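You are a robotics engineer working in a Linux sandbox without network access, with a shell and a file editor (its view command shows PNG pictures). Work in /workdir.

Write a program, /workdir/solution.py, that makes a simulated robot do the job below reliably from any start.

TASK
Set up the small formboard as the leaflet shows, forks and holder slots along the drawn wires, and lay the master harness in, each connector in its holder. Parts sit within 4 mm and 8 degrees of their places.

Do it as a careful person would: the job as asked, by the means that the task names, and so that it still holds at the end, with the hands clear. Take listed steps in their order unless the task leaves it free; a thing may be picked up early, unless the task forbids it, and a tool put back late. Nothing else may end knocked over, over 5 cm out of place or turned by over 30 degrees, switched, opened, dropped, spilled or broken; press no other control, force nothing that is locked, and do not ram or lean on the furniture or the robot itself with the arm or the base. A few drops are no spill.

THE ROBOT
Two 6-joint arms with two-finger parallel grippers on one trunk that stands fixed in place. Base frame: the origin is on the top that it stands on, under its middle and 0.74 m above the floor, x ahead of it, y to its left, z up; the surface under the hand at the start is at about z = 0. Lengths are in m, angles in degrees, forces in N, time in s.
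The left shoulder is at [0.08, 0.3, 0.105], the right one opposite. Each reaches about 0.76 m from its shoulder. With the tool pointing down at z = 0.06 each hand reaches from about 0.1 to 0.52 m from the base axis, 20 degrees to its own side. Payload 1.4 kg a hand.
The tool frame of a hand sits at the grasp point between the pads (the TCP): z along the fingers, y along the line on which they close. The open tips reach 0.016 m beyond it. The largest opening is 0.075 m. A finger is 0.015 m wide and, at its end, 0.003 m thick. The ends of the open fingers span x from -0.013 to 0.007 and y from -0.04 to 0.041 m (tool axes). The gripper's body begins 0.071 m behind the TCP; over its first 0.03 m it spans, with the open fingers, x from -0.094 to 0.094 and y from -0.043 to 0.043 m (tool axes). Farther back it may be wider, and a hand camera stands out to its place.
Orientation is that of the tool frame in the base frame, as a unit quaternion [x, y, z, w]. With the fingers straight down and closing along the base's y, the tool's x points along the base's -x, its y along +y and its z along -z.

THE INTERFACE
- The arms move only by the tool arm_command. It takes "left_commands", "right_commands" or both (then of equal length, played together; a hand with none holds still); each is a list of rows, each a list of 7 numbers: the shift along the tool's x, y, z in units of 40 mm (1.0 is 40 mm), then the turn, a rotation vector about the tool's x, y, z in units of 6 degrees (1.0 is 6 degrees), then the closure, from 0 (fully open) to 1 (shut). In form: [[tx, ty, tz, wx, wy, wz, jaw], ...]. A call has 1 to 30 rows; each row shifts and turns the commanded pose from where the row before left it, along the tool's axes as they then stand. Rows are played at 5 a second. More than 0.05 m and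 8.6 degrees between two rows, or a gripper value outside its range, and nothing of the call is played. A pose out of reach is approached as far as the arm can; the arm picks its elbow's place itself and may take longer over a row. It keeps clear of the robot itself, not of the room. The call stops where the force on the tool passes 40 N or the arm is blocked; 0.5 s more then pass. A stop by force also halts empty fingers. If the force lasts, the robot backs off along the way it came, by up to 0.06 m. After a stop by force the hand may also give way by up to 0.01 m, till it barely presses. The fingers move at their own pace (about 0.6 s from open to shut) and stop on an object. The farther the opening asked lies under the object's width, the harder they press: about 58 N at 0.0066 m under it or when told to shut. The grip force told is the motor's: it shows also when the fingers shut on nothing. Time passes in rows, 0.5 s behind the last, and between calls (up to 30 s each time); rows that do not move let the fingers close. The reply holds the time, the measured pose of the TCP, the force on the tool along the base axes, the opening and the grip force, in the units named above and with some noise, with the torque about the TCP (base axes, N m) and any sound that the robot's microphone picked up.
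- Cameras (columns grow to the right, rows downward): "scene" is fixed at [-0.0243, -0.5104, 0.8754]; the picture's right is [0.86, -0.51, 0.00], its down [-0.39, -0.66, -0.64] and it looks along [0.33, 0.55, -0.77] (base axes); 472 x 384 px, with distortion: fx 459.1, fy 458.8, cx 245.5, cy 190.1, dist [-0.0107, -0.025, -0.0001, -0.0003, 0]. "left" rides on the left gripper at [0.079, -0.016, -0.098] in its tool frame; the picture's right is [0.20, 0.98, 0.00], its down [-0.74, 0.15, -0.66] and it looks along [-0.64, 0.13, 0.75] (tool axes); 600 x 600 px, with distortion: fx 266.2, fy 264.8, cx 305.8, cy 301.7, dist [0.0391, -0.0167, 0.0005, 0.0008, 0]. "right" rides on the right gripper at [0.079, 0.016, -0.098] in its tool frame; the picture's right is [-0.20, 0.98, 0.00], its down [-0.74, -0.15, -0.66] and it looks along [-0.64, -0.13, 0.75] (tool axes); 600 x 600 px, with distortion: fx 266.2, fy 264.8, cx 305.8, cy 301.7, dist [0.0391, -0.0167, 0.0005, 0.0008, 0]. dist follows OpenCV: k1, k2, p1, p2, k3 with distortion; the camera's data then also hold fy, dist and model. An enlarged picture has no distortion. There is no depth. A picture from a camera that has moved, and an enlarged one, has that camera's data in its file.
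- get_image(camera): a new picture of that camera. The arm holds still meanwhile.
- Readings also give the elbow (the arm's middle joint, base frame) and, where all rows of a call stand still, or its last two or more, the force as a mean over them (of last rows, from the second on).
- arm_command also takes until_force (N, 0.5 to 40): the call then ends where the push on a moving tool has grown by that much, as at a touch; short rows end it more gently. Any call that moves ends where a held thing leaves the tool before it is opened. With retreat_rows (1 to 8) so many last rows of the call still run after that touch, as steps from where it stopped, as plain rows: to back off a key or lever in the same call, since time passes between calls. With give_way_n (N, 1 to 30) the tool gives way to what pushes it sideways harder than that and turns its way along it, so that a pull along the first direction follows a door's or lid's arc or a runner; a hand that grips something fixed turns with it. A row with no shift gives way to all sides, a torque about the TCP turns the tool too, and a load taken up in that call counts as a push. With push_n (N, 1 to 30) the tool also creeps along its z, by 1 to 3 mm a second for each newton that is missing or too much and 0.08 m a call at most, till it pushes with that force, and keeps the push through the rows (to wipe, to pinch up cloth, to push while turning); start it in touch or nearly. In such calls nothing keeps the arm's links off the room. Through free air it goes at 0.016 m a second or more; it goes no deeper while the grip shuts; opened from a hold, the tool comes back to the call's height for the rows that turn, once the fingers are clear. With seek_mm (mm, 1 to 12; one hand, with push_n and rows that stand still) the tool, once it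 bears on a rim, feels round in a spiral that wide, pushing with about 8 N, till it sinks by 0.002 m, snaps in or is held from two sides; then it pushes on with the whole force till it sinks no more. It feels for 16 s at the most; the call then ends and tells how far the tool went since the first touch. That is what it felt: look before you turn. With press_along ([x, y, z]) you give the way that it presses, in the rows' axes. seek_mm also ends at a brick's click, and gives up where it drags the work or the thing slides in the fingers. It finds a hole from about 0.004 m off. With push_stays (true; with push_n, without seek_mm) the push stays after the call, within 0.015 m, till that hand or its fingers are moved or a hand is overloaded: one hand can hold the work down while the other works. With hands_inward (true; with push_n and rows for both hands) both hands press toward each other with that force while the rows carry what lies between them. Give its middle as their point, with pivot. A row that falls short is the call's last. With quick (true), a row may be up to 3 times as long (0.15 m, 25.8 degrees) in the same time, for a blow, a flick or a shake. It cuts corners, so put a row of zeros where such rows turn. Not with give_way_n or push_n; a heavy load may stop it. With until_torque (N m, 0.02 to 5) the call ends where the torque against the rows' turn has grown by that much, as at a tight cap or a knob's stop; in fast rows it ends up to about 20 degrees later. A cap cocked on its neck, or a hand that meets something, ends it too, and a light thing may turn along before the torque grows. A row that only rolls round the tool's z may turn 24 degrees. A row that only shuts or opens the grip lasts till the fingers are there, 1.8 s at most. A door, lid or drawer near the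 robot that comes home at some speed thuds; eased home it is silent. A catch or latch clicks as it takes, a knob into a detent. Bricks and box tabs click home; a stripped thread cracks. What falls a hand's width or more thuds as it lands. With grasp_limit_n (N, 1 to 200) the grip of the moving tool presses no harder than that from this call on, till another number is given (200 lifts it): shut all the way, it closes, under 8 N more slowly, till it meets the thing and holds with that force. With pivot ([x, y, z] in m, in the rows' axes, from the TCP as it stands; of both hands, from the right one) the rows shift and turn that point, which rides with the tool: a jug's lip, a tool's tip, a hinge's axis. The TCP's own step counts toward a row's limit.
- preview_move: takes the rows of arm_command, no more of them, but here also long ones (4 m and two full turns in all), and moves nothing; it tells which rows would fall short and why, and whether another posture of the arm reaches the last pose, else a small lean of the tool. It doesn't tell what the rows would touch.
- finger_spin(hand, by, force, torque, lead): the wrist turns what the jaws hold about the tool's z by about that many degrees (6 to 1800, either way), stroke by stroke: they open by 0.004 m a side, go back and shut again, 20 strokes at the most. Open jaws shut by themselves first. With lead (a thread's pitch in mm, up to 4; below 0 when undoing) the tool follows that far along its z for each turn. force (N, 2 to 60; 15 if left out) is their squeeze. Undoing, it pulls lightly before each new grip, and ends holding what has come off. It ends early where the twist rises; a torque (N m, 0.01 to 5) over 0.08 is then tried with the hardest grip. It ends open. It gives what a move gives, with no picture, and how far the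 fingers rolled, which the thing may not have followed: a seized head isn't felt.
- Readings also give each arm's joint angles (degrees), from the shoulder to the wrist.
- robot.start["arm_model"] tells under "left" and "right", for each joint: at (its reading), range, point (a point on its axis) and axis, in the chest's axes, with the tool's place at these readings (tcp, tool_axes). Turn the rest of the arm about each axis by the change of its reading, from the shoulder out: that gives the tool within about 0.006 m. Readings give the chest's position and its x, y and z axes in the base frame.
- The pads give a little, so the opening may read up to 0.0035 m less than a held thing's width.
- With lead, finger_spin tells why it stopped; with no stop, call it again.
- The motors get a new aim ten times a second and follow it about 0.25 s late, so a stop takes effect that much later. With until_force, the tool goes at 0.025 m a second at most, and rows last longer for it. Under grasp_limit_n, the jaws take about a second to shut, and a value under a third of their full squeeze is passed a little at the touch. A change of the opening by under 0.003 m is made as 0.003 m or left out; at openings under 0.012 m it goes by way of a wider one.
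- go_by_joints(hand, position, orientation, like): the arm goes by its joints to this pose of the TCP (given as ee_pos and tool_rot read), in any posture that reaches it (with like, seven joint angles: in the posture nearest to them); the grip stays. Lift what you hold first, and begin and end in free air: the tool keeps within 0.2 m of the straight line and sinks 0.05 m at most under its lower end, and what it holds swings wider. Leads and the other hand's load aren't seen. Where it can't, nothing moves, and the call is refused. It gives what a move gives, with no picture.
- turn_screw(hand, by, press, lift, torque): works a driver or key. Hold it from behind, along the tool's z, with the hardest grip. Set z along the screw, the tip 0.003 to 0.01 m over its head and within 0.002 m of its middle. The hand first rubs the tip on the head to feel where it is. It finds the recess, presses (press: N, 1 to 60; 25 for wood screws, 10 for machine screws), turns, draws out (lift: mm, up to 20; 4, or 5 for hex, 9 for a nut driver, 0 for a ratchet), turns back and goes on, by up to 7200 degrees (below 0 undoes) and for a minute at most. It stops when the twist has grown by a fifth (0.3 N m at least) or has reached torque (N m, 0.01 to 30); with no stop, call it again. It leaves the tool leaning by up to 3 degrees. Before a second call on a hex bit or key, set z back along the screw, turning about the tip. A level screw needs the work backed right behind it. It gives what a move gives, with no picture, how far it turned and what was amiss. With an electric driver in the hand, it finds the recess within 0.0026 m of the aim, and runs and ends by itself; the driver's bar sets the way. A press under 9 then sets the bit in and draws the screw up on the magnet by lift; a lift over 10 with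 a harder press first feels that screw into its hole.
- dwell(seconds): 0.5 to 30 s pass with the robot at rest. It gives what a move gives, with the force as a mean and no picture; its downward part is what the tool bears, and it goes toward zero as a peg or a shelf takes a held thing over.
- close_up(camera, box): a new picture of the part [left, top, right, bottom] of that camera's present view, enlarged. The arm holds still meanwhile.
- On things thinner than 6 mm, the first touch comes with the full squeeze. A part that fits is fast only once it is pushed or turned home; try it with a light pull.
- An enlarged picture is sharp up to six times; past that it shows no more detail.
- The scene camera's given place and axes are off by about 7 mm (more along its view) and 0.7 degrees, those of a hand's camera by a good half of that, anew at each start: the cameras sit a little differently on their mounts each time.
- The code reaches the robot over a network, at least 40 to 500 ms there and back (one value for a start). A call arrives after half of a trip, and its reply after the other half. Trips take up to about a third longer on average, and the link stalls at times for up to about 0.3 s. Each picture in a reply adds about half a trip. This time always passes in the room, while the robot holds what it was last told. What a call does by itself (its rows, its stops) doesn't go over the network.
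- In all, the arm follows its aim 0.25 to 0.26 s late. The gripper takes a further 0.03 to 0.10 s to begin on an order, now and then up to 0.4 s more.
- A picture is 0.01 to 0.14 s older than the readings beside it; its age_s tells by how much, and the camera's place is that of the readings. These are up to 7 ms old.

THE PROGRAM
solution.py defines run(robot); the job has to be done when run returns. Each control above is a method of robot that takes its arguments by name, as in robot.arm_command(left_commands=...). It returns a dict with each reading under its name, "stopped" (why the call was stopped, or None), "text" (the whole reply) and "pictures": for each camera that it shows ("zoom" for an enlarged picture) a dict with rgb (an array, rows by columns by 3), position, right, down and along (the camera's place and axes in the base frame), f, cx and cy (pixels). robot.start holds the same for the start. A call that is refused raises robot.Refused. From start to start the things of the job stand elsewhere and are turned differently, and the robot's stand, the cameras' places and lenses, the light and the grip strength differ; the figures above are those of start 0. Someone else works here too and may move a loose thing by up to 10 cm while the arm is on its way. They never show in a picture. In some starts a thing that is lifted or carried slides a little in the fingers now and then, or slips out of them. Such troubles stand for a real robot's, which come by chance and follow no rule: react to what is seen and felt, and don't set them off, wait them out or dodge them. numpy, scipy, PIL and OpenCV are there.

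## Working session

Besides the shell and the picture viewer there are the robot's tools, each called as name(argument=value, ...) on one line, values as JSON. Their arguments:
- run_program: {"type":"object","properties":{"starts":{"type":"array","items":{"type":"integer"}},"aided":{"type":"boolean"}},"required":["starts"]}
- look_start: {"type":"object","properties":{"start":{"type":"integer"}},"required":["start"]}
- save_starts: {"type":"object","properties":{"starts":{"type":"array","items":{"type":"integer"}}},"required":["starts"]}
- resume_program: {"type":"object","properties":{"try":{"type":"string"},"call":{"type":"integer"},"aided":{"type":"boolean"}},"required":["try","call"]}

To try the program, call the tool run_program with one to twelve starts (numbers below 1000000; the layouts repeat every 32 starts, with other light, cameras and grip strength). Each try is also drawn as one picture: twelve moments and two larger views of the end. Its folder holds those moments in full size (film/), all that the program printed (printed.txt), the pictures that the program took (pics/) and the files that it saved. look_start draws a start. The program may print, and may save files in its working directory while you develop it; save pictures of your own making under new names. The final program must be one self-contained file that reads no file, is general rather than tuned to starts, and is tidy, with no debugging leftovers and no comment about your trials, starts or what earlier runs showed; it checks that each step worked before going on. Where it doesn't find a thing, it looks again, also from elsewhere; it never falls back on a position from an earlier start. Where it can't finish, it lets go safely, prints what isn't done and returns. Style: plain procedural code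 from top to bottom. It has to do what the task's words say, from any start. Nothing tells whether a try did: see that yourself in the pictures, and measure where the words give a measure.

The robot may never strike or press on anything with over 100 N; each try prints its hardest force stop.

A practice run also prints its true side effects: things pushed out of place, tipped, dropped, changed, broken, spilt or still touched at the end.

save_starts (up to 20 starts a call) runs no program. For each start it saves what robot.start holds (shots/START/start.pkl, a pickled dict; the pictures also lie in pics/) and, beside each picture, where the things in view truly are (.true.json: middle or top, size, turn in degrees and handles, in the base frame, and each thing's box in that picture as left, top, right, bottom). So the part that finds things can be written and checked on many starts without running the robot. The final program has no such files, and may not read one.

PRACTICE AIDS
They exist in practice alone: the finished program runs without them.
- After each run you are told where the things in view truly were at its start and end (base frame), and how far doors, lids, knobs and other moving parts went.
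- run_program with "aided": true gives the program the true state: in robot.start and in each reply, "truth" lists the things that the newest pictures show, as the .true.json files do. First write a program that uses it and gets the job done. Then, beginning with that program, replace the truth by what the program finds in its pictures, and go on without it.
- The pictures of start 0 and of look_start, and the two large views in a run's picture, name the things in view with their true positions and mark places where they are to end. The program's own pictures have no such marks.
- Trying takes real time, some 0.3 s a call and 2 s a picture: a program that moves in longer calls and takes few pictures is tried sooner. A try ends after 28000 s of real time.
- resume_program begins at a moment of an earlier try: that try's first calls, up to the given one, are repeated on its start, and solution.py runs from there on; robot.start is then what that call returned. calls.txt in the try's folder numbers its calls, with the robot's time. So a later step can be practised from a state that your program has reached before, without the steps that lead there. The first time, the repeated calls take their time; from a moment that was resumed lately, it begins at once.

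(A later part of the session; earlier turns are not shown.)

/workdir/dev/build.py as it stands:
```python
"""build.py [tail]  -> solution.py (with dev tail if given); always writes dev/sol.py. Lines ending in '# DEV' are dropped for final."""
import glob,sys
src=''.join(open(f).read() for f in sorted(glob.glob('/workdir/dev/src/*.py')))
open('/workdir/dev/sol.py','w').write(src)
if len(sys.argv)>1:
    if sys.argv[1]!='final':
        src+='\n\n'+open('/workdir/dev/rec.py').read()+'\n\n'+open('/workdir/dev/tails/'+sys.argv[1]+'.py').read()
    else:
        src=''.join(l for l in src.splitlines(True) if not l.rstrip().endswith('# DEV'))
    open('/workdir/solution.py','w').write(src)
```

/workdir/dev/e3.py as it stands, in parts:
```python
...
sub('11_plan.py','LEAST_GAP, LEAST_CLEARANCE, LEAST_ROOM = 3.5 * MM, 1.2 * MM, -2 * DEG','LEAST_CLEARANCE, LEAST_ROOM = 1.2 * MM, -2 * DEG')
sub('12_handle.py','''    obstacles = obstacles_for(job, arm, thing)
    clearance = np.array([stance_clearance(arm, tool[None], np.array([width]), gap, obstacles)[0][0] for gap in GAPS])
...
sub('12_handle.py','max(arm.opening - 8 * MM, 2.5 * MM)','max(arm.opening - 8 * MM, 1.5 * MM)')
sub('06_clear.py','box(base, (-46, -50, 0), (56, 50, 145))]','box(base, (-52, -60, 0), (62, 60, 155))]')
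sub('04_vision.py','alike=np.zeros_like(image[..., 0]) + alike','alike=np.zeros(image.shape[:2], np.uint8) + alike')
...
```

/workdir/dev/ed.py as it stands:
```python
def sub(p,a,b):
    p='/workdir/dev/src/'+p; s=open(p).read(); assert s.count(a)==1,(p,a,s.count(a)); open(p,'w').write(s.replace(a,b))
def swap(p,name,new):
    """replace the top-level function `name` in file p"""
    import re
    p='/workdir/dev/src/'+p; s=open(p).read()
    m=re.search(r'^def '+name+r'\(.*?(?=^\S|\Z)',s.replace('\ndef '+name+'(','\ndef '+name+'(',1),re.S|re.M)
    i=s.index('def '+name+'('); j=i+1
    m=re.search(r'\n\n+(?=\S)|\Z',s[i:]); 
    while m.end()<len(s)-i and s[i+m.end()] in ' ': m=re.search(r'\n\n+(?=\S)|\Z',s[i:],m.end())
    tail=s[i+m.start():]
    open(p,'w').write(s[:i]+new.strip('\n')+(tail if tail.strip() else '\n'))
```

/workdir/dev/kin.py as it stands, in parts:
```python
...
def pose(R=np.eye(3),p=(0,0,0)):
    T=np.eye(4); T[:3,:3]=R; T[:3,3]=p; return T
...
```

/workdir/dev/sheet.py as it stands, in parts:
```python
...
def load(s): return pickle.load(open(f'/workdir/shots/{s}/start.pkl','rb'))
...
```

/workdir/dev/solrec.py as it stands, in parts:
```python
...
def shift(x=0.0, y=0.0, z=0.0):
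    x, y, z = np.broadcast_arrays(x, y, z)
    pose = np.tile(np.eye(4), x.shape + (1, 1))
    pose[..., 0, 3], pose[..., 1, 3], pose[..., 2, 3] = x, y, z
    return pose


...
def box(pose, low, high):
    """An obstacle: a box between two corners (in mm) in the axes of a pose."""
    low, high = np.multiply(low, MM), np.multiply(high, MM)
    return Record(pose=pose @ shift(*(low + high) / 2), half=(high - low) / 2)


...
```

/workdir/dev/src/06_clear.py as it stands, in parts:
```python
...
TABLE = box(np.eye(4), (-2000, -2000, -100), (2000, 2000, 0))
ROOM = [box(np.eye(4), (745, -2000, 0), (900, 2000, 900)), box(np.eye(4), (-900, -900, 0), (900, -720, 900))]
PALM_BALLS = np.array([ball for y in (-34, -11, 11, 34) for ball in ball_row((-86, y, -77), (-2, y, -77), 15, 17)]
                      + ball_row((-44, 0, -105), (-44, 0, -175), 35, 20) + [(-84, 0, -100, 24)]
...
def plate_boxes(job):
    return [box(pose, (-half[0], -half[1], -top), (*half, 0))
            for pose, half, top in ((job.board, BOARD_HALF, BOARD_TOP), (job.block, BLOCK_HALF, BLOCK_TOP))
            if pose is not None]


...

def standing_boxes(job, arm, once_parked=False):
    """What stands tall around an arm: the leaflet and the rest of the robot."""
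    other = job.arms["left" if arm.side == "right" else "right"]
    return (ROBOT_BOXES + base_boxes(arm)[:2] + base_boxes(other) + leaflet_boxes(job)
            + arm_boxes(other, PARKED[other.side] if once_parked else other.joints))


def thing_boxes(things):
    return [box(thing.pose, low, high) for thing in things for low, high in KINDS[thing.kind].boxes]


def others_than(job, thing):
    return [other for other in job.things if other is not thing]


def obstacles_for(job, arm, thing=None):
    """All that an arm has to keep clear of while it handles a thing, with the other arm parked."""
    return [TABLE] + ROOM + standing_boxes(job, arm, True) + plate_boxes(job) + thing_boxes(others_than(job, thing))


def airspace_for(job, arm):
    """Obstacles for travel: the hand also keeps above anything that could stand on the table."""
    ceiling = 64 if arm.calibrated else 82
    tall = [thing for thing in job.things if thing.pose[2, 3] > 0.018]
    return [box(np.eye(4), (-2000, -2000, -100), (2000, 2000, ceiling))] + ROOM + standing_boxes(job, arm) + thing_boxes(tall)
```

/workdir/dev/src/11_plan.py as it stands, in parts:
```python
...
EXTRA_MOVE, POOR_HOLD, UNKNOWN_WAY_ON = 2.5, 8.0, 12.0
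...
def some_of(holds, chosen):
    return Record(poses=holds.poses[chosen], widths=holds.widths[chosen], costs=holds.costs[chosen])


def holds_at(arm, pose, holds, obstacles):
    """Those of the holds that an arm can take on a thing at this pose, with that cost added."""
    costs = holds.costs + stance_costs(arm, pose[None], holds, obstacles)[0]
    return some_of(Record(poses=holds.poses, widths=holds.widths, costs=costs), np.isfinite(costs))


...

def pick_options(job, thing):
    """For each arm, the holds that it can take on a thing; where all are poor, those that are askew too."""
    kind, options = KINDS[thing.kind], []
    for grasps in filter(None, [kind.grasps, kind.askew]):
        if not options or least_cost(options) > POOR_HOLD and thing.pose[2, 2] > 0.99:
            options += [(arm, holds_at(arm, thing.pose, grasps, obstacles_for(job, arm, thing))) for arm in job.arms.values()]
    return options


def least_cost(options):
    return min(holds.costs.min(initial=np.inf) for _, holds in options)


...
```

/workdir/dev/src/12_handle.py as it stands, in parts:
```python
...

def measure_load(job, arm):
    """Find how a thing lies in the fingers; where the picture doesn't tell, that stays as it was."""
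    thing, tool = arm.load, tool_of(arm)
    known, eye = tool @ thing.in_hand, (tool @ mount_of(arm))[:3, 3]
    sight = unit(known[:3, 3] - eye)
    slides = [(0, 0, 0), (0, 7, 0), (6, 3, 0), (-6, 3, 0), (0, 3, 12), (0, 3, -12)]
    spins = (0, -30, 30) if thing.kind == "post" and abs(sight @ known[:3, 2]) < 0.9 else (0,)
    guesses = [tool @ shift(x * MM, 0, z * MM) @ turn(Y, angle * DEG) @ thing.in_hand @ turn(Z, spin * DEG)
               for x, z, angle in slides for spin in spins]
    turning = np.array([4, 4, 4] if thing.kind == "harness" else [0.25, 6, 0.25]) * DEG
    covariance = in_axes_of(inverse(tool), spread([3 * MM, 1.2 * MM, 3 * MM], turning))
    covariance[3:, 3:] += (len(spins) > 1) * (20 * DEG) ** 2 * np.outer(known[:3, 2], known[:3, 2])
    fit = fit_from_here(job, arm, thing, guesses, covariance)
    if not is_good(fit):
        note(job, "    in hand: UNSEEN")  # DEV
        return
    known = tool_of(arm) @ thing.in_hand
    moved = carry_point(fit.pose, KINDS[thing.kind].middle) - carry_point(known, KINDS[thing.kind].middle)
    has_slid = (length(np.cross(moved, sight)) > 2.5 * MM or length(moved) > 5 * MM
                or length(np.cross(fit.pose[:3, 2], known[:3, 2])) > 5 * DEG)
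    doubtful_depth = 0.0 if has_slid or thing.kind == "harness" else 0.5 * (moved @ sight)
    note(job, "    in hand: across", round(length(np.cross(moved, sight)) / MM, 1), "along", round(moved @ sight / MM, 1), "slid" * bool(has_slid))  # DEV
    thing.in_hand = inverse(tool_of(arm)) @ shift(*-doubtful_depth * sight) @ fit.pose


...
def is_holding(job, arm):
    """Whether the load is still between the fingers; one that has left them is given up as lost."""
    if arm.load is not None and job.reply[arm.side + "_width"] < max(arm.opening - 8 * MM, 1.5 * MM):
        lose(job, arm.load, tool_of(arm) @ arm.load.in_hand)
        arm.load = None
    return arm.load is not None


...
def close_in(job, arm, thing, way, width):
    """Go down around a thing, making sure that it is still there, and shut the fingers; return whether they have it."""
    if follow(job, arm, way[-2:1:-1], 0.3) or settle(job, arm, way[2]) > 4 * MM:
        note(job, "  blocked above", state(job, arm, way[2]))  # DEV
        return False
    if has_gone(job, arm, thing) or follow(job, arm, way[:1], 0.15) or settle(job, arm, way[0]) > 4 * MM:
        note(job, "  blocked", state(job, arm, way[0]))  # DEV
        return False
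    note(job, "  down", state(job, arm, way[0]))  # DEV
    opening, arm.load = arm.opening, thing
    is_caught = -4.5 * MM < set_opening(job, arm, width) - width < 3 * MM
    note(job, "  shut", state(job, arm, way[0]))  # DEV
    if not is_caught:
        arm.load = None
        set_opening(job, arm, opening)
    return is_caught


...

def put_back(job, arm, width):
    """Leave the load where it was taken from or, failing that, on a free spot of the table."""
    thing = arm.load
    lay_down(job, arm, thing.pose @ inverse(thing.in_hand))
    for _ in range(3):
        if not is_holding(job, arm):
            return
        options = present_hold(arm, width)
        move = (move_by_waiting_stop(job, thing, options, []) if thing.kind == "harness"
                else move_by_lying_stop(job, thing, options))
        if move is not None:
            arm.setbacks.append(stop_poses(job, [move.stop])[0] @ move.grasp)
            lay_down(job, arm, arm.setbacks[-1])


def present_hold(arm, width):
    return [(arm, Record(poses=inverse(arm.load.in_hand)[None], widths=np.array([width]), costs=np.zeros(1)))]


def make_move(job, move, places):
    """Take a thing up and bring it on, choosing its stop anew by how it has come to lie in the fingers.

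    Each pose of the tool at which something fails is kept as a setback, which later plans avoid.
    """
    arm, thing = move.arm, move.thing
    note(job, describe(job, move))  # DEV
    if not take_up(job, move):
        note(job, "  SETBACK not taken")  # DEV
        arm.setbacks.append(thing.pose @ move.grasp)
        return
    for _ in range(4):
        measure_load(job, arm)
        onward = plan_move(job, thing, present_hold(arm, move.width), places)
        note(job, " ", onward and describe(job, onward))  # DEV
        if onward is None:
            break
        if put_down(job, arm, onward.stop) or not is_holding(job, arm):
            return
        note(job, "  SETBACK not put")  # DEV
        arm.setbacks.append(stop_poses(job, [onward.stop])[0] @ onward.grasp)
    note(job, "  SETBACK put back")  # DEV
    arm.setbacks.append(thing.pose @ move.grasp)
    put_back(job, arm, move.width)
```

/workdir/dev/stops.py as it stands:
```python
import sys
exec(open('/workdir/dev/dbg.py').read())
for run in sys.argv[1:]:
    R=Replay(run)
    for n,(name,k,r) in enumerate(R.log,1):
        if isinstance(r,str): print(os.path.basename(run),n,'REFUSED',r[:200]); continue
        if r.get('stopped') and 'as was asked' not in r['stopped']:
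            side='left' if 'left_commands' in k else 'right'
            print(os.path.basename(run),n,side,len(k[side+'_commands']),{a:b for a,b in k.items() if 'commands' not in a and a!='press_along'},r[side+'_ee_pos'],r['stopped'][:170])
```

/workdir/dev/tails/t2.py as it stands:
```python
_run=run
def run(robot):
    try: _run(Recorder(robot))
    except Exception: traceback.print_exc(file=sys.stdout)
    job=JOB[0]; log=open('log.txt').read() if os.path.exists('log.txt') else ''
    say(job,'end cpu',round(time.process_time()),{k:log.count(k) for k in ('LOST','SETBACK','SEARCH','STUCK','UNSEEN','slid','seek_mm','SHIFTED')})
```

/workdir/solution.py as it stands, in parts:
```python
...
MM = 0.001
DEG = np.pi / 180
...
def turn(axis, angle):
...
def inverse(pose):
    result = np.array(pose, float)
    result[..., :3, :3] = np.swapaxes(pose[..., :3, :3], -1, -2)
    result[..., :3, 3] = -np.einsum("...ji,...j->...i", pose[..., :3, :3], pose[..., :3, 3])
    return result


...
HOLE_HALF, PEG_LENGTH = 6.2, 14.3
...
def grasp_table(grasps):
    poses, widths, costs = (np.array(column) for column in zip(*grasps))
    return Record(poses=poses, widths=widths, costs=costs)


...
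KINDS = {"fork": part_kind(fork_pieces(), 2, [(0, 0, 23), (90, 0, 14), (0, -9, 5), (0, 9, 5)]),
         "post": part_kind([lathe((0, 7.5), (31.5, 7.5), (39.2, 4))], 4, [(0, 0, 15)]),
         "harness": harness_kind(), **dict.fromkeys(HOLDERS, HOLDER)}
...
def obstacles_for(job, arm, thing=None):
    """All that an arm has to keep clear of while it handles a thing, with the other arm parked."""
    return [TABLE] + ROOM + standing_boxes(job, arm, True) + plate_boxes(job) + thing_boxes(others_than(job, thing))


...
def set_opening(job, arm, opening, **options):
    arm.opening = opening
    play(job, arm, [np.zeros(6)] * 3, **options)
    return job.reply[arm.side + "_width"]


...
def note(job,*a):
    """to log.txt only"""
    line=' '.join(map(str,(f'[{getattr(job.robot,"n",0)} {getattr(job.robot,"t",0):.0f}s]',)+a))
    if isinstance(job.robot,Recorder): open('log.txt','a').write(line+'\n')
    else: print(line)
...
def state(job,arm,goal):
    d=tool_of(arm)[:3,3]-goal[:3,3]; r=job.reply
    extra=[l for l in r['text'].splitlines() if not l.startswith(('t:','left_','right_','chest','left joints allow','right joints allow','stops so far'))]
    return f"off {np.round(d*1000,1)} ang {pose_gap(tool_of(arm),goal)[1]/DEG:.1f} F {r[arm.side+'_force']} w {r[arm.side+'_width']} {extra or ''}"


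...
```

View /workdir/dev/v/m.png

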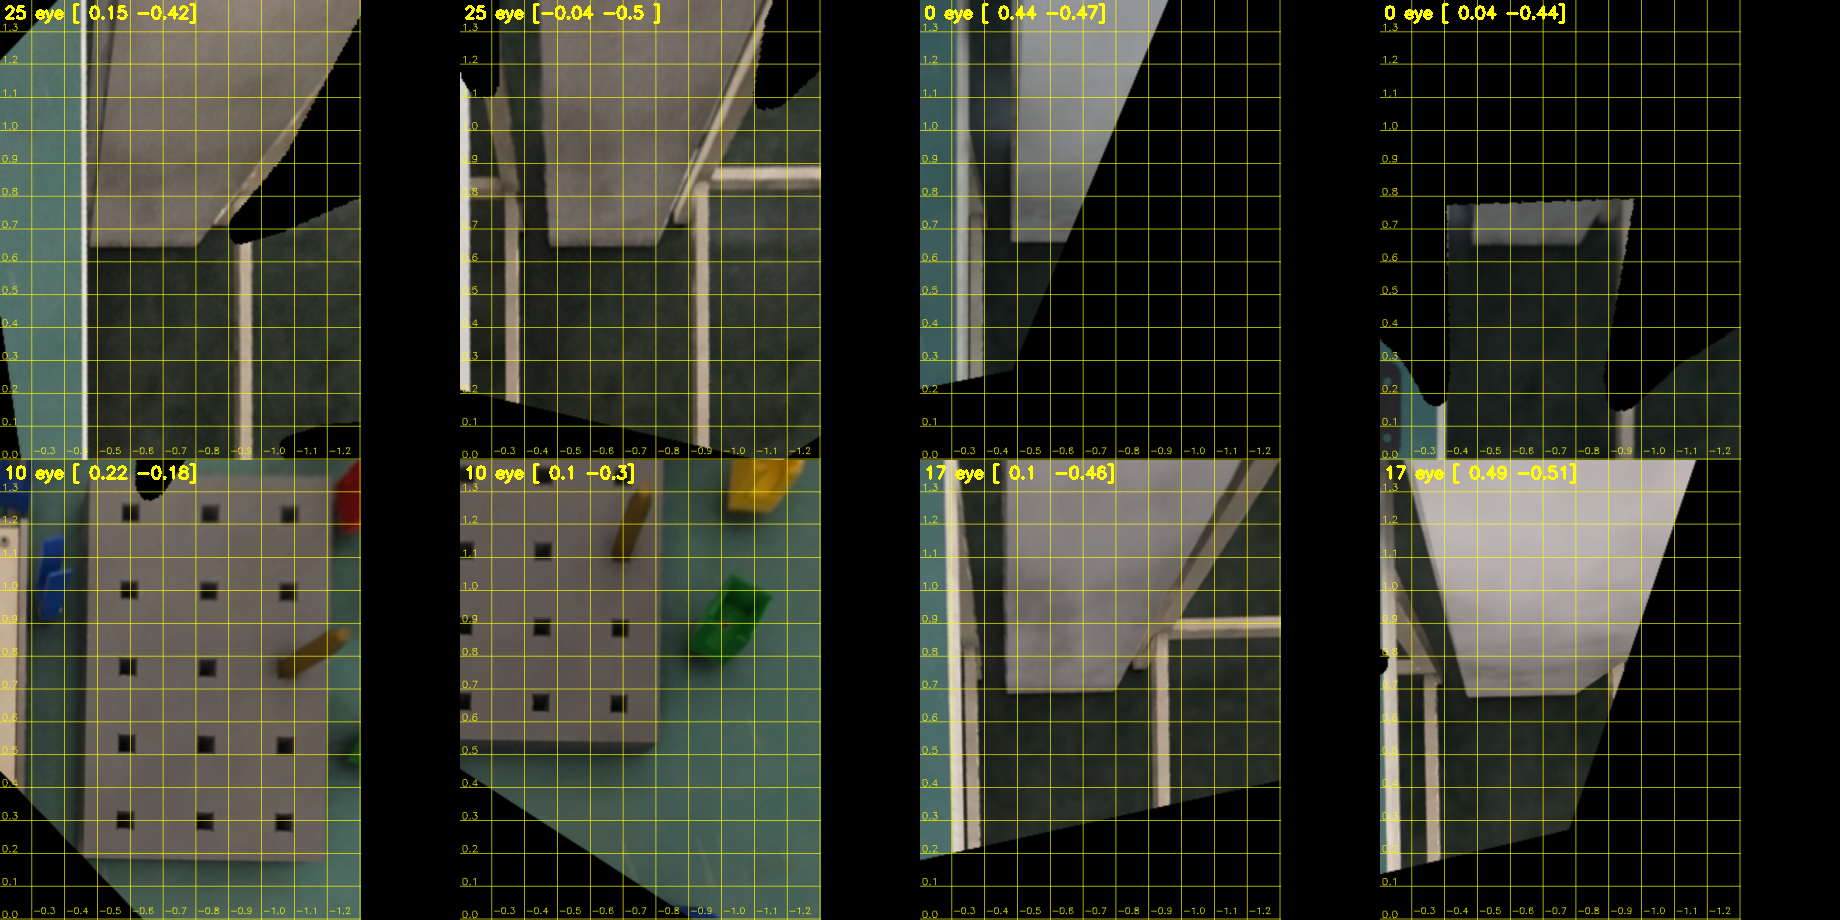

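```bash
cd /workdir/dev; grep -n "ROOM\b" src/*.py; python3 - <<'E'
from ed import *
sub('06_clear.py','''ROOM = [box(np.eye(4), (745, -2000, 0), (900, 2000, 900)), box(np.eye(4), (-900, -900, 0), (900, -720, 900))]
''','')
sub('06_clear.py','''def standing_boxes(job, arm, once_parked=False):''','''def room_boxes(job):
    """What lies beyond the table, in whose middle the board is: crates, a pillar and the next bench."""
    middle = shift(0.3, 0.2) if job.board is None else shift(*job.board[:2, 3])
    return [box(middle, (420, -2000, 0), (900, 2000, 900)), box(middle, (295, -2000, 0), (900, -645, 900)),
            box(middle, (-900, -2000, 0), (900, -920, 900))]


def standing_boxes(job, arm, once_parked=False):''')
sub('06_clear.py','''    return [TABLE] + ROOM + standing_boxes(job, arm, True) + plate_boxes(job) + thing_boxes(others_than(job, thing))''',
'''    fixed = [TABLE] + room_boxes(job) + standing_boxes(job, arm, True) + plate_boxes(job)
    return fixed + thing_boxes(others_than(job, thing))''')
sub('06_clear.py','''    ceiling = 64 if arm.calibrated else 82
    tall = [thing for thing in job.things if thing.pose[2, 3] > 0.018]
    return [box(np.eye(4), (-2000, -2000, -100), (2000, 2000, ceiling))] + ROOM + standing_boxes(job, arm) + thing_boxes(tall)''',
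'''    floor = box(np.eye(4), (-2000, -2000, -100), (2000, 2000, 64 if arm.calibrated else 82))
    tall = [thing for thing in job.things if thing.pose[2, 3] > 0.018]
    return [floor] + room_boxes(job) + standing_boxes(job, arm) + thing_boxes(tall)''')
E
sed -n 75,170p src/08_calibrate.py; grep -n "ROOM\b" *.py tails/*.py | grep -v "^sol\|solrec" | head
```

```text
src/02_arm.py:11:ROOM_WEIGHTS, LEAST_ROOM = np.array([1, 1, 0.35, 1, 1, 1]), -2 * DEG
src/02_arm.py:71:    low, high = JOINTS_LOW + LEAST_ROOM / ROOM_WEIGHTS, JOINTS_HIGH - LEAST_ROOM
src/06_clear.py:10:ROOM = [box(np.eye(4), (745, -2000, 0), (900, 2000, 900)), box(np.eye(4), (-900, -900, 0), (900, -720, 900))]
src/06_clear.py:102:    return [TABLE] + ROOM + standing_boxes(job, arm, True) + plate_boxes(job) + thing_boxes(others_than(job, thing))
src/06_clear.py:109:    return [box(np.eye(4), (-2000, -2000, -100), (2000, 2000, ceiling))] + ROOM + standing_boxes(job, arm) + thing_boxes(tall)
src/11_plan.py:29:    clearance = np.where((room[:, 0] > LEAST_ROOM) & starts_straight, 0.03, -1.0)
src/11_plan.py:54:    likely[likely] = joint_room(joints_for(arm, tools[likely])) > LEAST_ROOM
    colours = sample(np.where(gripper_mask(picture, 8 * MM)[..., None], np.nan, picture.rgb).astype(np.float32),
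                     pixels[None], np.nan)[0]
    return colours[np.isfinite(colours).all(1)]


def add_sighting(job, picture, plate, fit):
    """Keep how a camera saw the board or the block, for calibration."""
    local = inverse(camera_of(picture)) @ fit.pose
    to_plate = twist_map(inverse(local) @ shift(z=0.15))
    covariance = np.linalg.inv(fit.information / 4 + np.linalg.inv(spread(0.05, 10 * DEG)))
    covariance = covariance + to_plate @ VIEW_NOISE @ to_plate.T
    job.sightings.append(Record(arm=picture.arm, joints=picture.joints, plate=plate, from_plate=inverse(local),
                                whiten=np.linalg.inv(np.linalg.cholesky(covariance))))


def camera_jacobian(arm, joints):
    """How the camera's pose, in its own axes, changes with each of the arm's errors."""
    errors = arm.errors + np.vstack([NO_ERRORS, 1e-6 * np.eye(len(NO_ERRORS))])
    cameras = tool_pose(arm.side, joints[:, None], errors) @ arm.mount @ from_twist(errors[:, CAMERA_TWIST])
    return cameras[:, 0], np.swapaxes(to_twist(inverse(cameras[:, :1]) @ cameras[:, 1:]), 1, 2) / 1e-6


def calibrate(job):
    """Find the errors of both arms and the poses of the board and the block that best explain all sightings."""
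    count = len(NO_ERRORS)
    spans = {"left": np.s_[:count], "right": np.s_[count:2 * count], "board": np.s_[-6:-3], "block": np.s_[-3:]}
    stiffness = 1 / np.concatenate([ERROR_SIZES, ERROR_SIZES, np.ones(6)]) ** 2
    for _ in range(4):
        normal = np.diag(stiffness)
        pull = -stiffness * np.concatenate([job.arms["left"].errors, job.arms["right"].errors, np.zeros(6)])
        for arm in job.arms.values():
            sightings = [sighting for sighting in job.sightings if sighting.arm is arm]
            if not sightings:
                continue
            cameras, slopes = camera_jacobian(arm, np.array([sighting.joints for sighting in sightings]))
            for sighting, camera, slope in zip(sightings, cameras, slopes):
                local = inverse(camera) @ getattr(job, sighting.plate)
                miss = sighting.whiten @ to_twist(sighting.from_plate @ local)
                jacobian = np.zeros((6, len(stiffness)))
                jacobian[:, spans[arm.side]] = -sighting.whiten @ twist_map(inverse(local)) @ slope
                jacobian[:, spans[sighting.plate]] = sighting.whiten[:, FLAT]
                sighting.miss = length(miss)
                weight = 1 / np.sqrt(1 + miss @ miss / 16)
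                normal += weight * jacobian.T @ jacobian
                pull -= weight * jacobian.T @ miss
        step = np.linalg.solve(normal, pull)
        for side, arm in job.arms.items():
            arm.errors = arm.errors + step[spans[side]]
            arm.doubt = np.linalg.inv(normal)[spans[side], spans[side]]
        for plate in ("board", "block"):
            if getattr(job, plate) is not None:
                x, y, angle = step[spans[plate]]
                setattr(job, plate, getattr(job, plate) @ shift(x, y) @ turn(Z, angle))


def laid_flat(pose, height):
    return shift(pose[0, 3], pose[1, 3], height) @ turn(Z, heading(pose))


def calibrate_arm(job, arm):
    """Look at the board from the postures that tell most about the arm; return whether that worked."""
    use_arm(job, arm)
    colours = []
    for attempt in range(24):
        spot = [0.33, job.random.uniform(-0.1, 0.3), 0] if job.board is None else carry_point(
            job.board, [job.random.uniform(-0.15, 0.15), job.random.uniform(-0.05, 0.05), 0])
        postures, _ = viewpoints(job, arm, np.array(spot), (0.14, 0.32) if colours else (0.25, 0.34), 800)
        if len(postures) == 0:
            continue
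        slopes = camera_jacobian(arm, postures)[1]
        news = np.linalg.slogdet(VIEW_NOISE + slopes @ arm.doubt @ np.swapaxes(slopes, 1, 2))[1]
        if go_to_best(job, arm, postures, 0.3 * joint_travel(arm, postures) - news) is None:
            continue
        picture = take_picture(job, arm)
        fit = find_board(picture)
        if fit is None:
            continue
        if job.board is None:
            job.board = laid_flat(fit.pose, BOARD_TOP * MM)
        add_sighting(job, picture, "board", fit)
        calibrate(job)
        job.pictures.append(picture)
        colours.append(bare_colours(job, picture))
        if len(colours) == 10:
            break
    arm.calibrated = len(colours) >= 6
    if arm.calibrated:
        arm.gain = CREAM / np.median(np.vstack(colours), 0)
    return arm.calibrated
backup_011.py:760:ROOM = [box(np.eye(4), (745, -2000, 0), (900, 2000, 900)), box(np.eye(4), (-900, -900, 0), (900, -720, 900))]
backup_011.py:844:    return [TABLE] + ROOM + standing_boxes(job, arm, True) + plate_boxes(job) + thing_boxes(others_than(job, thing))
backup_011.py:851:    return [box(np.eye(4), (-2000, -2000, -100), (2000, 2000, ceiling))] + ROOM + standing_boxes(job, arm) + thing_boxes(tall)
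backup_011.py:1586:LEAST_GAP, LEAST_CLEARANCE, LEAST_ROOM = 3.5 * MM, 1.2 * MM, -2 * DEG
backup_011.py:1602:    clearance = np.where(room > LEAST_ROOM, 0.03, -1.0)
backup_011.py:1616:    likely[likely] = joint_room(joints_for(arm, tools[likely])) > LEAST_ROOM
e3.py:90:sub('11_plan.py','LEAST_GAP, LEAST_CLEARANCE, LEAST_ROOM = 3.5 * MM, 1.2 * MM, -2 * DEG','LEAST_CLEARANCE, LEAST_ROOM = 1.2 * MM, -2 * DEG')
e5.py:10:        T=shift(*p,z)@turn(Z,yaw)@turn(Y,np.pi-tilt)@turn(X,roll)@shift(z=-0.008); ok=joint_room(joints_for(arm,T))>LEAST_ROOM
park2.py:7:        T=th.pose@G.poses; q=joints_for(arm,T); ok=(T[:,2,2]<-0.1)&(joint_room(q)>LEAST_ROOM); idx=np.flatnonzero(ok)
s4.py:14:        o=np.argsort(-c)[:5]; print(arm.side,likely.sum(),(room>LEAST_ROOM).sum(),(c[o]*1000).round(1),[ (np.round(tools[likely][i][:3,3],3),np.round(tools[likely][i][:3,2],2)) for i in o[:2]])
```

```bash
cd /workdir/dev; python3 - <<'E'
from ed import *
sub('12_handle.py','''def measure_load(job, arm):''','''def skew_of(thing):
    """The turn about its axis that would bring a held part's faces flat to the pads; zero where they about are."""
    skew = (np.arctan2(thing.in_hand[1, 1], thing.in_hand[1, 0]) + 45 * DEG) % (90 * DEG) - 45 * DEG
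    return skew if KINDS[thing.kind].askew is not None and abs(skew) > 4 * DEG else 0.0


def measure_load(job, arm):''')
sub('12_handle.py','''    spins = (0, -30, 30) if thing.kind == "post" and abs(sight @ known[:3, 2]) < 0.9 else (0,)
    guesses = [tool @ shift(x * MM, 0, z * MM) @ turn(Y, angle * DEG) @ thing.in_hand @ turn(Z, spin * DEG)
''','''    spins = (0, skew_of(thing) / 2, skew_of(thing)) if skew_of(thing) else (0,)
    if thing.kind == "post" and abs(sight @ known[:3, 2]) < 0.9:
        spins = (0, -30 * DEG, 30 * DEG)
    guesses = [tool @ shift(x * MM, 0, z * MM) @ turn(Y, angle * DEG) @ thing.in_hand @ turn(Z, spin)
''')
sub('12_handle.py','< max(arm.opening - 8 * MM, 1.5 * MM):','< max(0.45 * arm.opening, 1.5 * MM):')
sub('12_handle.py','''    is_caught = -4.5 * MM < set_opening(job, arm, width) - width < 3 * MM
    note(job, "  shut", state(job, arm, way[0]))  # DEV
    if not is_caught:
        arm.load = None
        set_opening(job, arm, opening)
    return is_caught
''','''    measured = set_opening(job, arm, width)
    note(job, "  shut", state(job, arm, way[0]))  # DEV
    if (0.5 * width if skew_of(thing) else width - 4.5 * MM) < measured < width + 3 * MM:
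        arm.opening = min(width, measured + 1.5 * MM)
        return True
    arm.load = None
    set_opening(job, arm, opening)
    return False
''')
sub('12_handle.py','def put_back(job, arm, width):','def put_back(job, arm):')
sub('12_handle.py','options = present_hold(arm, width)','options = present_hold(arm)')
sub('12_handle.py','''def present_hold(arm, width):
    return [(arm, Record(poses=inverse(arm.load.in_hand)[None], widths=np.array([width]), costs=np.zeros(1)))]''','''def present_hold(arm):
    return [(arm, grasp_table([(inverse(arm.load.in_hand), arm.opening, 0.0)]))]''')
sub('12_handle.py','present_hold(arm, move.width)','present_hold(arm)')
sub('12_handle.py','put_back(job, arm, move.width)','put_back(job, arm)')
swap('11_plan.py','pick_options','''def pick_options(job, thing):
    """For each arm, the holds that it can take on a thing; where all are poor and it can turn, those askew too."""
    def options_among(grasps):
        return [(arm, holds_at(arm, thing.pose, grasps, obstacles_for(job, arm, thing))) for arm in job.arms.values()]

    kind, stands_free = KINDS[thing.kind], thing.pose[2, 2] > 0.99 and thing.pose[2, 3] < (PEG_LENGTH + 3) * MM
    options = options_among(kind.grasps)
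    if least_cost(options) > POOR_HOLD and stands_free and kind.askew is not None:
        options += options_among(kind.askew)
    return options
''')
E
grep -n "present_hold\|put_back" *.py | grep -v "^sol\|backup\|solrec" | head
cat > tails/askew.py <<'E'
_po=pick_options
def pick_options(job,thing):
    kind=KINDS[thing.kind]
    if kind.askew is not None and thing.pose[2,2]>0.99 and thing.pose[2,3]<0.017 and thing.moves==0:
        A=kind.askew; sk=np.abs((np.arctan2(A.poses[:,1,1],A.poses[:,0,1])+45*DEG)%(90*DEG)-45*DEG)
        big=int(thing.pose[1,3]*100)%2
        o=[(arm,holds_at(arm,thing.pose,some_of(A,(sk>22*DEG)==big),obstacles_for(job,arm,thing))) for arm in job.arms.values()]
        if least_cost(o)<10: return o
    return _po(job,thing)
_ml=measure_load
def measure_load(job,arm):
    a=skew_of(arm.load); _ml(job,arm); note(job,'    skew',round(a/DEG),'->',round(skew_of(arm.load)/DEG))
E
cat tails/t2.py >> tails/askew.py; python3 build.py askew; python3 -c "
import ast;ast.parse(open('/workdir/solution.py').read())"; cat plansim.py | head -40
```

```text
e1.py:121:swap('12_handle.py','put_back','''
e1.py:134:def put_back(job, arm, width):
e1.py:141:        options = present_hold(arm, width)
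e1.py:149:def present_hold(arm, width):
e1.py:166:        onward = plan_move(job, thing, present_hold(arm, move.width), places)
e1.py:176:    put_back(job, arm, move.width)
import sys; args=sys.argv[1:]
exec(open('/workdir/dev/dbg.py').read())
verbose='-v' in args
for run in [p for a in args if a!='-v' for p in sorted(glob.glob('/workdir/runs/'+a))]:
    if not os.path.exists(run+'/job.pkl'): continue
    job=load_job(run+'/job.pkl'); job.robot=Record(n=0,t=0); job.pictures=[]; t=time.time(); log=[]
    for arm in job.arms.values(): arm.joints=PARKED[arm.side]
    for i in range(40):
        places=next_places(job)
        if not places: break
        m=next_move(job,places)
        if m is None: log.append('STUCK '+str([p[0] for p in places])); break
        if verbose or m.cost>4 or m.width<THIN: log.append(describe(job,m))
        m.thing.pose=stop_poses(job,[m.stop])[0]; m.thing.moves+=1
    print(os.path.basename(run),'moves',i,'left',len(empty_places(job,PLACES+[HARNESS_PLACE])),f'{time.time()-t:.0f}s',*['\n    '+l for l in log],flush=True)
```

```bash
cd /workdir/dev; python3 build.py t2
```

```text
(no output)
```

run_program(starts=[17,25,28,30,31], aided=true)

```text
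start 17: the program ran to its end; ended at 1465 s after 676 calls; force stops 0; side effects: none; picture: runs/020_start17/film.png
truly, at the start (base frame, m): routing fork middle [0.114, -0.097, 0.027], turned 44.0 degrees; routing fork middle [0.384, -0.245, 0.027], turned 75.0 degrees; routing fork middle [0.468, 0.058, 0.027], turned -78.0 degrees; routing fork middle [0.188, 0.165, 0.027], turned 143.0 degrees; routing fork middle [0.653, -0.073, 0.027], turned 154.0 degrees; routing fork middle [0.234, -0.254, 0.027], turned 79.0 degrees; corner post middle [0.319, -0.281, 0.027], turned -113.0 degrees; corner post middle [0.25, -0.326, 0.027], turned -160.0 degrees; connector holder middle [0.13, -0.245, 0.02], turned -79.0 degrees; connector holder middle [0.117, 0.029, 0.02], turned -39.0 degrees; connector holder middle [0.271, -0.03, 0.017], turned -90.0 degrees; connector holder middle [0.448, -0.03, 0.017], turned 91.0 degrees; connector holder middle [0.578, -0.137, 0.02], turned -62.0 degrees; master harness middle [0.278, 0.576, 0.009], turned -13.0 degrees; fixture block middle [0.35, -0.135, 0.011], turned -90.0 degrees; leaflet middle [0.623, 0.178, 0.133], turned -84.0 degrees
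truly, at the end (base frame, m): routing fork middle [0.33, 0.315, 0.039], turned -90.0 degrees; routing fork middle [0.4, 0.092, 0.039], turned -90.0 degrees; routing fork middle [0.33, 0.17, 0.039], turned 92.0 degrees; routing fork middle [0.368, 0.27, 0.039], turned 0.0 degrees; routing fork middle [0.33, 0.235, 0.039], turned 90.0 degrees; routing fork middle [0.26, 0.255, 0.039], turned 90.0 degrees; routing fork middle [0.33, 0.088, 0.039], turned 89.0 degrees; corner post middle [0.274, 0.214, 0.039], turned -90.0 degrees; corner post middle [0.386, 0.126, 0.039], turned -180.0 degrees; connector holder middle [0.33, 0.36, 0.032], turned 91.0 degrees; connector holder middle [0.33, 0.04, 0.032], turned -90.0 degrees; connector holder middle [0.41, 0.27, 0.032], turned 1.0 degrees; connector holder middle [0.26, 0.305, 0.032], turned 90.0 degrees; connector holder middle [0.4, 0.045, 0.032], turned -89.0 degrees; master harness middle [0.336, 0.201, 0.045], turned -89.0 degrees; fixture block middle [0.35, -0.135, 0.011], turned -90.0 degrees
[157 460s] missing [] 115.441526284
The formboard is set up and the harness is laid in.
[676 1465s] end cpu 258 {'LOST': 1, 'SETBACK': 3, 'SEARCH': 1, 'STUCK': 0, 'UNSEEN': 0, 'slid': 0, 'seek_mm': 0, 'SHIFTED': 0}

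start 25: the program ran to its end; ended at 1494 s after 718 calls; force stops 0; side effects: none; picture: runs/020_start25/film.png
truly, at the start (base frame, m): routing fork middle [0.129, -0.044, 0.027], turned 45.0 degrees; routing fork middle [0.23, -0.278, 0.027], turned -140.0 degrees; routing fork middle [0.328, -0.3, 0.027], turned 142.0 degrees; routing fork middle [0.537, -0.015, 0.027], turned -4.0 degrees; routing fork middle [0.102, -0.089, 0.027], turned 173.0 degrees; routing fork middle [0.52, -0.205, 0.027], turned 92.0 degrees; corner post middle [0.562, -0.062, 0.027], turned 61.0 degrees; corner post middle [0.275, -0.264, 0.027], turned 9.0 degrees; connector holder middle [0.478, 0.221, 0.02], turned -47.0 degrees; connector holder middle [0.242, -0.024, 0.02], turned 169.0 degrees; connector holder middle [0.465, -0.269, 0.02], turned -30.0 degrees; connector holder middle [0.482, 0.104, 0.02], turned -111.0 degrees; master harness middle [0.305, 0.585, 0.009], turned 163.0 degrees; fixture block middle [0.35, -0.135, 0.011], turned -90.0 degrees; leaflet middle [0.624, 0.291, 0.133], turned -89.0 degrees
truly, at the end (base frame, m): routing fork middle [0.33, 0.235, 0.039], turned -90.0 degrees; routing fork middle [0.33, 0.088, 0.039], turned 90.0 degrees; routing fork middle [0.4, 0.092, 0.039], turned -90.0 degrees; routing fork middle [0.33, 0.17, 0.039], turned -90.0 degrees; routing fork middle [0.368, 0.27, 0.039], turned 0.0 degrees; routing fork middle [0.33, 0.315, 0.039], turned -90.0 degrees; routing fork middle [0.26, 0.255, 0.039], turned 90.0 degrees; corner post middle [0.386, 0.126, 0.039], turned 91.0 degrees; corner post middle [0.274, 0.214, 0.039], turned 1.0 degrees; connector holder middle [0.33, 0.36,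 0.032], turned 90.0 degrees; connector holder middle [0.33, 0.04, 0.032], turned -90.0 degrees; connector holder middle [0.41, 0.27, 0.032], turned 0.0 degrees; connector holder middle [0.26, 0.305, 0.032], turned 90.0 degrees; connector holder middle [0.4, 0.045, 0.032], turned -90.0 degrees; master harness middle [0.335, 0.2, 0.045], turned -90.0 degrees; fixture block middle [0.35, -0.135, 0.011], turned -90.0 degrees
[165 453s] missing [] 124.577219518
The formboard is set up and the harness is laid in.
[718 1494s] end cpu 277 {'LOST': 3, 'SETBACK': 2, 'SEARCH': 2, 'STUCK': 0, 'UNSEEN': 2, 'slid': 1, 'seek_mm': 0, 'SHIFTED': 0}

start 28: the program ran to its end; ended at 1548 s after 722 calls; force stops 0; side effects: none; picture: runs/020_start28/film.png
truly, at the start (base frame, m): routing fork middle [0.158, 0.218, 0.027], turned -37.0 degrees; routing fork middle [0.182, -0.258, 0.027], turned 153.0 degrees; routing fork middle [0.277, -0.326, 0.027], turned -78.0 degrees; routing fork middle [0.083, -0.056, 0.027], turned -168.0 degrees; routing fork middle [0.12, -0.133, 0.027], turned 109.0 degrees; routing fork middle [0.218, -0.267, 0.027], turned -7.0 degrees; routing fork middle [0.64, -0.01, 0.027], turned 86.0 degrees; corner post middle [0.416, -0.253, 0.027], turned 85.0 degrees; corner post middle [0.338, -0.305, 0.027], turned 41.0 degrees; connector holder middle [0.279, -0.256, 0.017], turned -6.0 degrees; connector holder middle [0.088, 0.106, 0.02], turned 17.0 degrees; connector holder middle [0.652, -0.096, 0.02], turned -12.0 degrees; connector holder middle [0.325, -0.031, 0.017], turned -94.0 degrees; connector holder middle [0.584, -0.087, 0.02], turned 146.0 degrees; master harness middle [0.303, 0.611, 0.009], turned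 47.0 degrees; fixture block middle [0.35, -0.135, 0.011], turned -90.0 degrees
truly, at the end (base frame, m): routing fork middle [0.26, 0.255, 0.039], turned 90.0 degrees; routing fork middle [0.4, 0.092, 0.039], turned -90.0 degrees; routing fork middle [0.33, 0.088, 0.039], turned 90.0 degrees; routing fork middle [0.33, 0.17, 0.039], turned 90.0 degrees; routing fork middle [0.33, 0.235, 0.039], turned -90.0 degrees; routing fork middle [0.368, 0.27, 0.039], turned 180.0 degrees; corner post middle [0.274, 0.214, 0.039], turned 90.0 degrees; corner post middle [0.386, 0.126, 0.039], turned 0.0 degrees; connector holder middle [0.33, 0.04, 0.032], turned -90.0 degrees; connector holder middle [0.41, 0.27, 0.032], turned 0.0 degrees; connector holder middle [0.26, 0.305, 0.032], turned 90.0 degrees; connector holder middle [0.4, 0.045, 0.032], turned -90.0 degrees; master harness middle [0.337, 0.2, 0.045], turned -90.0 degrees; fixture block middle [0.35, -0.135, 0.011], turned -90.0 degrees; leaflet middle [0.619, 0.256, 0.133], turned -88.0 degrees
[155 448s] missing [] 120.028619635
The formboard is set up and the harness is laid in.
[722 1548s] end cpu 243 {'LOST': 1, 'SETBACK': 0, 'SEARCH': 1, 'STUCK': 0, 'UNSEEN': 1, 'slid': 0, 'seek_mm': 0, 'SHIFTED': 0}

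start 30: the program ran to its end; ended at 1540 s after 793 calls; force stops 0; side effects: none; picture: runs/020_start30/film.png
truly, at the start (base frame, m): routing fork middle [0.171, -0.066, 0.007], turned 16.0 degrees; routing fork middle [0.369, -0.017, 0.027], turned -119.0 degrees; routing fork middle [0.47, 0.028, 0.027], turned 129.0 degrees; routing fork middle [0.593, -0.046, 0.027], turned 117.0 degrees; routing fork middle [0.347, -0.291, 0.027], turned -138.0 degrees; routing fork middle [0.301, -0.025, 0.027], turned -176.0 degrees; routing fork middle [0.584, -0.112, 0.027], turned -173.0 degrees; corner post middle [0.37, -0.252, 0.027], turned -161.0 degrees; corner post middle [0.12, 0.102, 0.027], turned -66.0 degrees; connector holder middle [0.495, 0.117, 0.02], turned -100.0 degrees; connector holder middle [0.506, -0.3, 0.02], turned -67.0 degrees; connector holder middle [0.303, -0.255, 0.017], turned 10.0 degrees; connector holder middle [0.507, -0.202, 0.017], turned -163.0 degrees; connector holder middle [0.133, -0.157, 0.02], turned -52.0 degrees; master harness middle [0.35, 0.626, 0.009], turned -173.0 degrees; fixture block middle [0.35, -0.135, 0.011], turned -90.0 degrees
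truly, at the end (base frame, m): routing fork middle [0.26, 0.255, 0.039], turned 90.0 degrees; routing fork middle [0.33, 0.235, 0.039], turned -90.0 degrees; routing fork middle [0.33, 0.315, 0.039], turned -90.0 degrees; routing fork middle [0.368, 0.27, 0.039], turned -180.0 degrees; routing fork middle [0.33, 0.088, 0.039], turned -90.0 degrees; routing fork middle [0.33, 0.17, 0.039], turned 90.0 degrees; routing fork middle [0.4, 0.092, 0.039], turned -90.0 degrees; corner post middle [0.386, 0.126, 0.039], turned -180.0 degrees; corner post middle [0.274, 0.214, 0.039], turned -90.0 degrees; connector holder middle [0.33, 0.36, 0.032], turned 90.0 degrees; connector holder middle [0.33, 0.04, 0.032], turned -90.0 degrees; connector holder middle [0.41, 0.27, 0.032], turned 0.0 degrees; connector holder middle [0.26, 0.305, 0.032], turned 90.0 degrees; connector holder middle [0.4, 0.045, 0.032], turned -90.0 degrees; master harness middle [0.337, 0.2, 0.045], turned -90.0 degrees; fixture block middle [0.35, -0.135, 0.011], turned -90.0 degrees
[150 401s] missing [] 118.502908917
The formboard is set up and the harness is laid in.
[793 1540s] end cpu 297 {'LOST': 3, 'SETBACK': 0, 'SEARCH': 2, 'STUCK': 0, 'UNSEEN': 0, 'slid': 4, 'seek_mm': 0, 'SHIFTED': 0}

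start 31: the program ran to its end; ended at 1763 s after 845 calls; force stops 0; side effects: none; picture: runs/020_start31/film.png
truly, at the start (base frame, m): routing fork middle [0.188, -0.134, 0.027], turned 115.0 degrees; routing fork middle [0.289, -0.364, 0.027], turned 5.0 degrees; routing fork middle [0.125, -0.13, 0.027], turned -4.0 degrees; routing fork middle [0.136, -0.087, 0.027], turned -122.0 degrees; routing fork middle [0.358, -0.363, 0.027], turned -166.0 degrees; routing fork middle [0.525, -0.335, 0.027], turned -28.0 degrees; routing fork middle [0.242, -0.373, 0.027], turned -119.0 degrees; corner post middle [0.598, -0.286, 0.027], turned 94.0 degrees; corner post middle [0.45, -0.375, 0.027], turned -176.0 degrees; connector holder middle [0.032, -0.165, 0.02], turned 67.0 degrees; connector holder middle [0.563, -0.178, 0.02], turned 78.0 degrees; connector holder middle [0.495, -0.072, 0.02], turned 101.0 degrees; connector holder middle [0.475, 0.104, 0.02], turned 174.0 degrees; master harness middle [0.384, 0.49, 0.009], turned 98.0 degrees; fixture block middle [0.35, -0.235, 0.011], turned -90.0 degrees; leaflet middle [0.645, 0.079, 0.133], turned -89.0 degrees
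truly, at the end (base frame, m): routing fork middle [0.368, 0.17, 0.039], turned 180.0 degrees; routing fork middle [0.33, 0.07, 0.039], turned 90.0 degrees; routing fork middle [0.33, 0.215, 0.039], turned 90.0 degrees; routing fork middle [0.26, 0.155, 0.039], turned -90.0 degrees; routing fork middle [0.33, 0.135, 0.039], turned -90.0 degrees; routing fork middle [0.4, -0.008, 0.039], turned 90.0 degrees; routing fork middle [0.33, -0.012, 0.039], turned 90.0 degrees; corner post middle [0.274, 0.114, 0.039], turned 90.0 degrees; corner post middle [0.386, 0.026, 0.039], turned -180.0 degrees; connector holder middle [0.33, 0.26, 0.032], turned 90.0 degrees; connector holder middle [0.33, -0.06, 0.032], turned -90.0 degrees; connector holder middle [0.41, 0.17, 0.032], turned 0.0 degrees; connector holder middle [0.26, 0.205, 0.032], turned 90.0 degrees; connector holder middle [0.4, -0.055, 0.032], turned -90.0 degrees; master harness middle [0.335, 0.101, 0.045], turned -90.0 degrees; fixture block middle [0.35, -0.235, 0.011], turned -90.0 degrees
[165 474s] missing [] 128.354986608
The formboard is set up and the harness is laid in.
[845 1763s] end cpu 341 {'LOST': 1, 'SETBACK': 3, 'SEARCH': 2, 'STUCK': 0, 'UNSEEN': 0, 'slid': 1, 'seek_mm': 0, 'SHIFTED': 6}
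```

```bash
cd /workdir/runs; for s in 17 25 28 31; do echo "== $s"; grep -n "SETBACK\|UNSEEN\|SHIFTED\|LOST\|SEARCH\|blocked" 020_start$s/log.txt | cut -c1-220; done; cd ../dev; python3 stops.py /workdir/runs/020_*
```

```text
== 17
311:[576 1259s]   SETBACK not taken
313:[577 1267s]   SETBACK not taken
315:[578 1272s]   SETBACK not taken
379:[664 1436s]   LOST harness [0.339 0.206 0.045]
380:[664 1436s] SEARCH ['harness'] [0.33879521 0.20625512 0.045     ]
== 25
120:[315 749s]   LOST fork [ 0.516 -0.013  0.078]
121:[315 749s]   SETBACK not taken
122:[322 769s] SEARCH ['fork'] [ 0.51567702 -0.01282715  0.09816057]
329:[612 1284s]   LOST red [0.473 0.104 0.036]
330:[612 1284s]   SETBACK not taken
362:[662 1375s]     in hand: UNSEEN
366:[666 1383s]     in hand: UNSEEN
394:[704 1461s]   LOST harness [0.321 0.2   0.045]
395:[704 1461s] SEARCH ['harness'] [0.320911   0.20015377 0.045     ]
== 28
275:[533 1184s]     in hand: UNSEEN
396:[710 1518s]   LOST harness [0.326 0.204 0.045]
397:[710 1518s] SEARCH ['harness'] [0.32563215 0.20363071 0.045     ]
== 31
212:[446 1000s]     block SHIFTED
214:[448 1001s]     block SHIFTED
215:[449 1003s]   SETBACK not put
220:[453 1009s]     block SHIFTED
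222:[455 1011s]     block SHIFTED
223:[456 1013s]   SETBACK not put
228:[460 1018s]     block SHIFTED
230:[462 1020s]     block SHIFTED
231:[463 1022s]   SETBACK not put
246:[479 1046s] SEARCH ['green', 'red', 'white', 'orange', 'yellow', 'harness'] None
443:[831 1732s]   LOST harness [0.32  0.099 0.045]
444:[831 1732s] SEARCH ['harness'] [0.31957348 0.09885225 0.045     ]
020_start17 576 right 19 {} [0.1754, -0.2478, 0.1269] stopped in row 17 (right hand): the arm was blocked (arm near the robot's body); the commanded pose is now the measured one
020_start25 315 left 6 {} [0.5177, -0.0187, 0.1227] stopped in row 5 (left hand): the held thing left the tool; the commanded pose is now the measured one
020_start25 612 right 6 {} [0.4788, 0.104, 0.0703] stopped in row 1 (right hand): the held thing left the tool; the commanded pose is now the measured one
```

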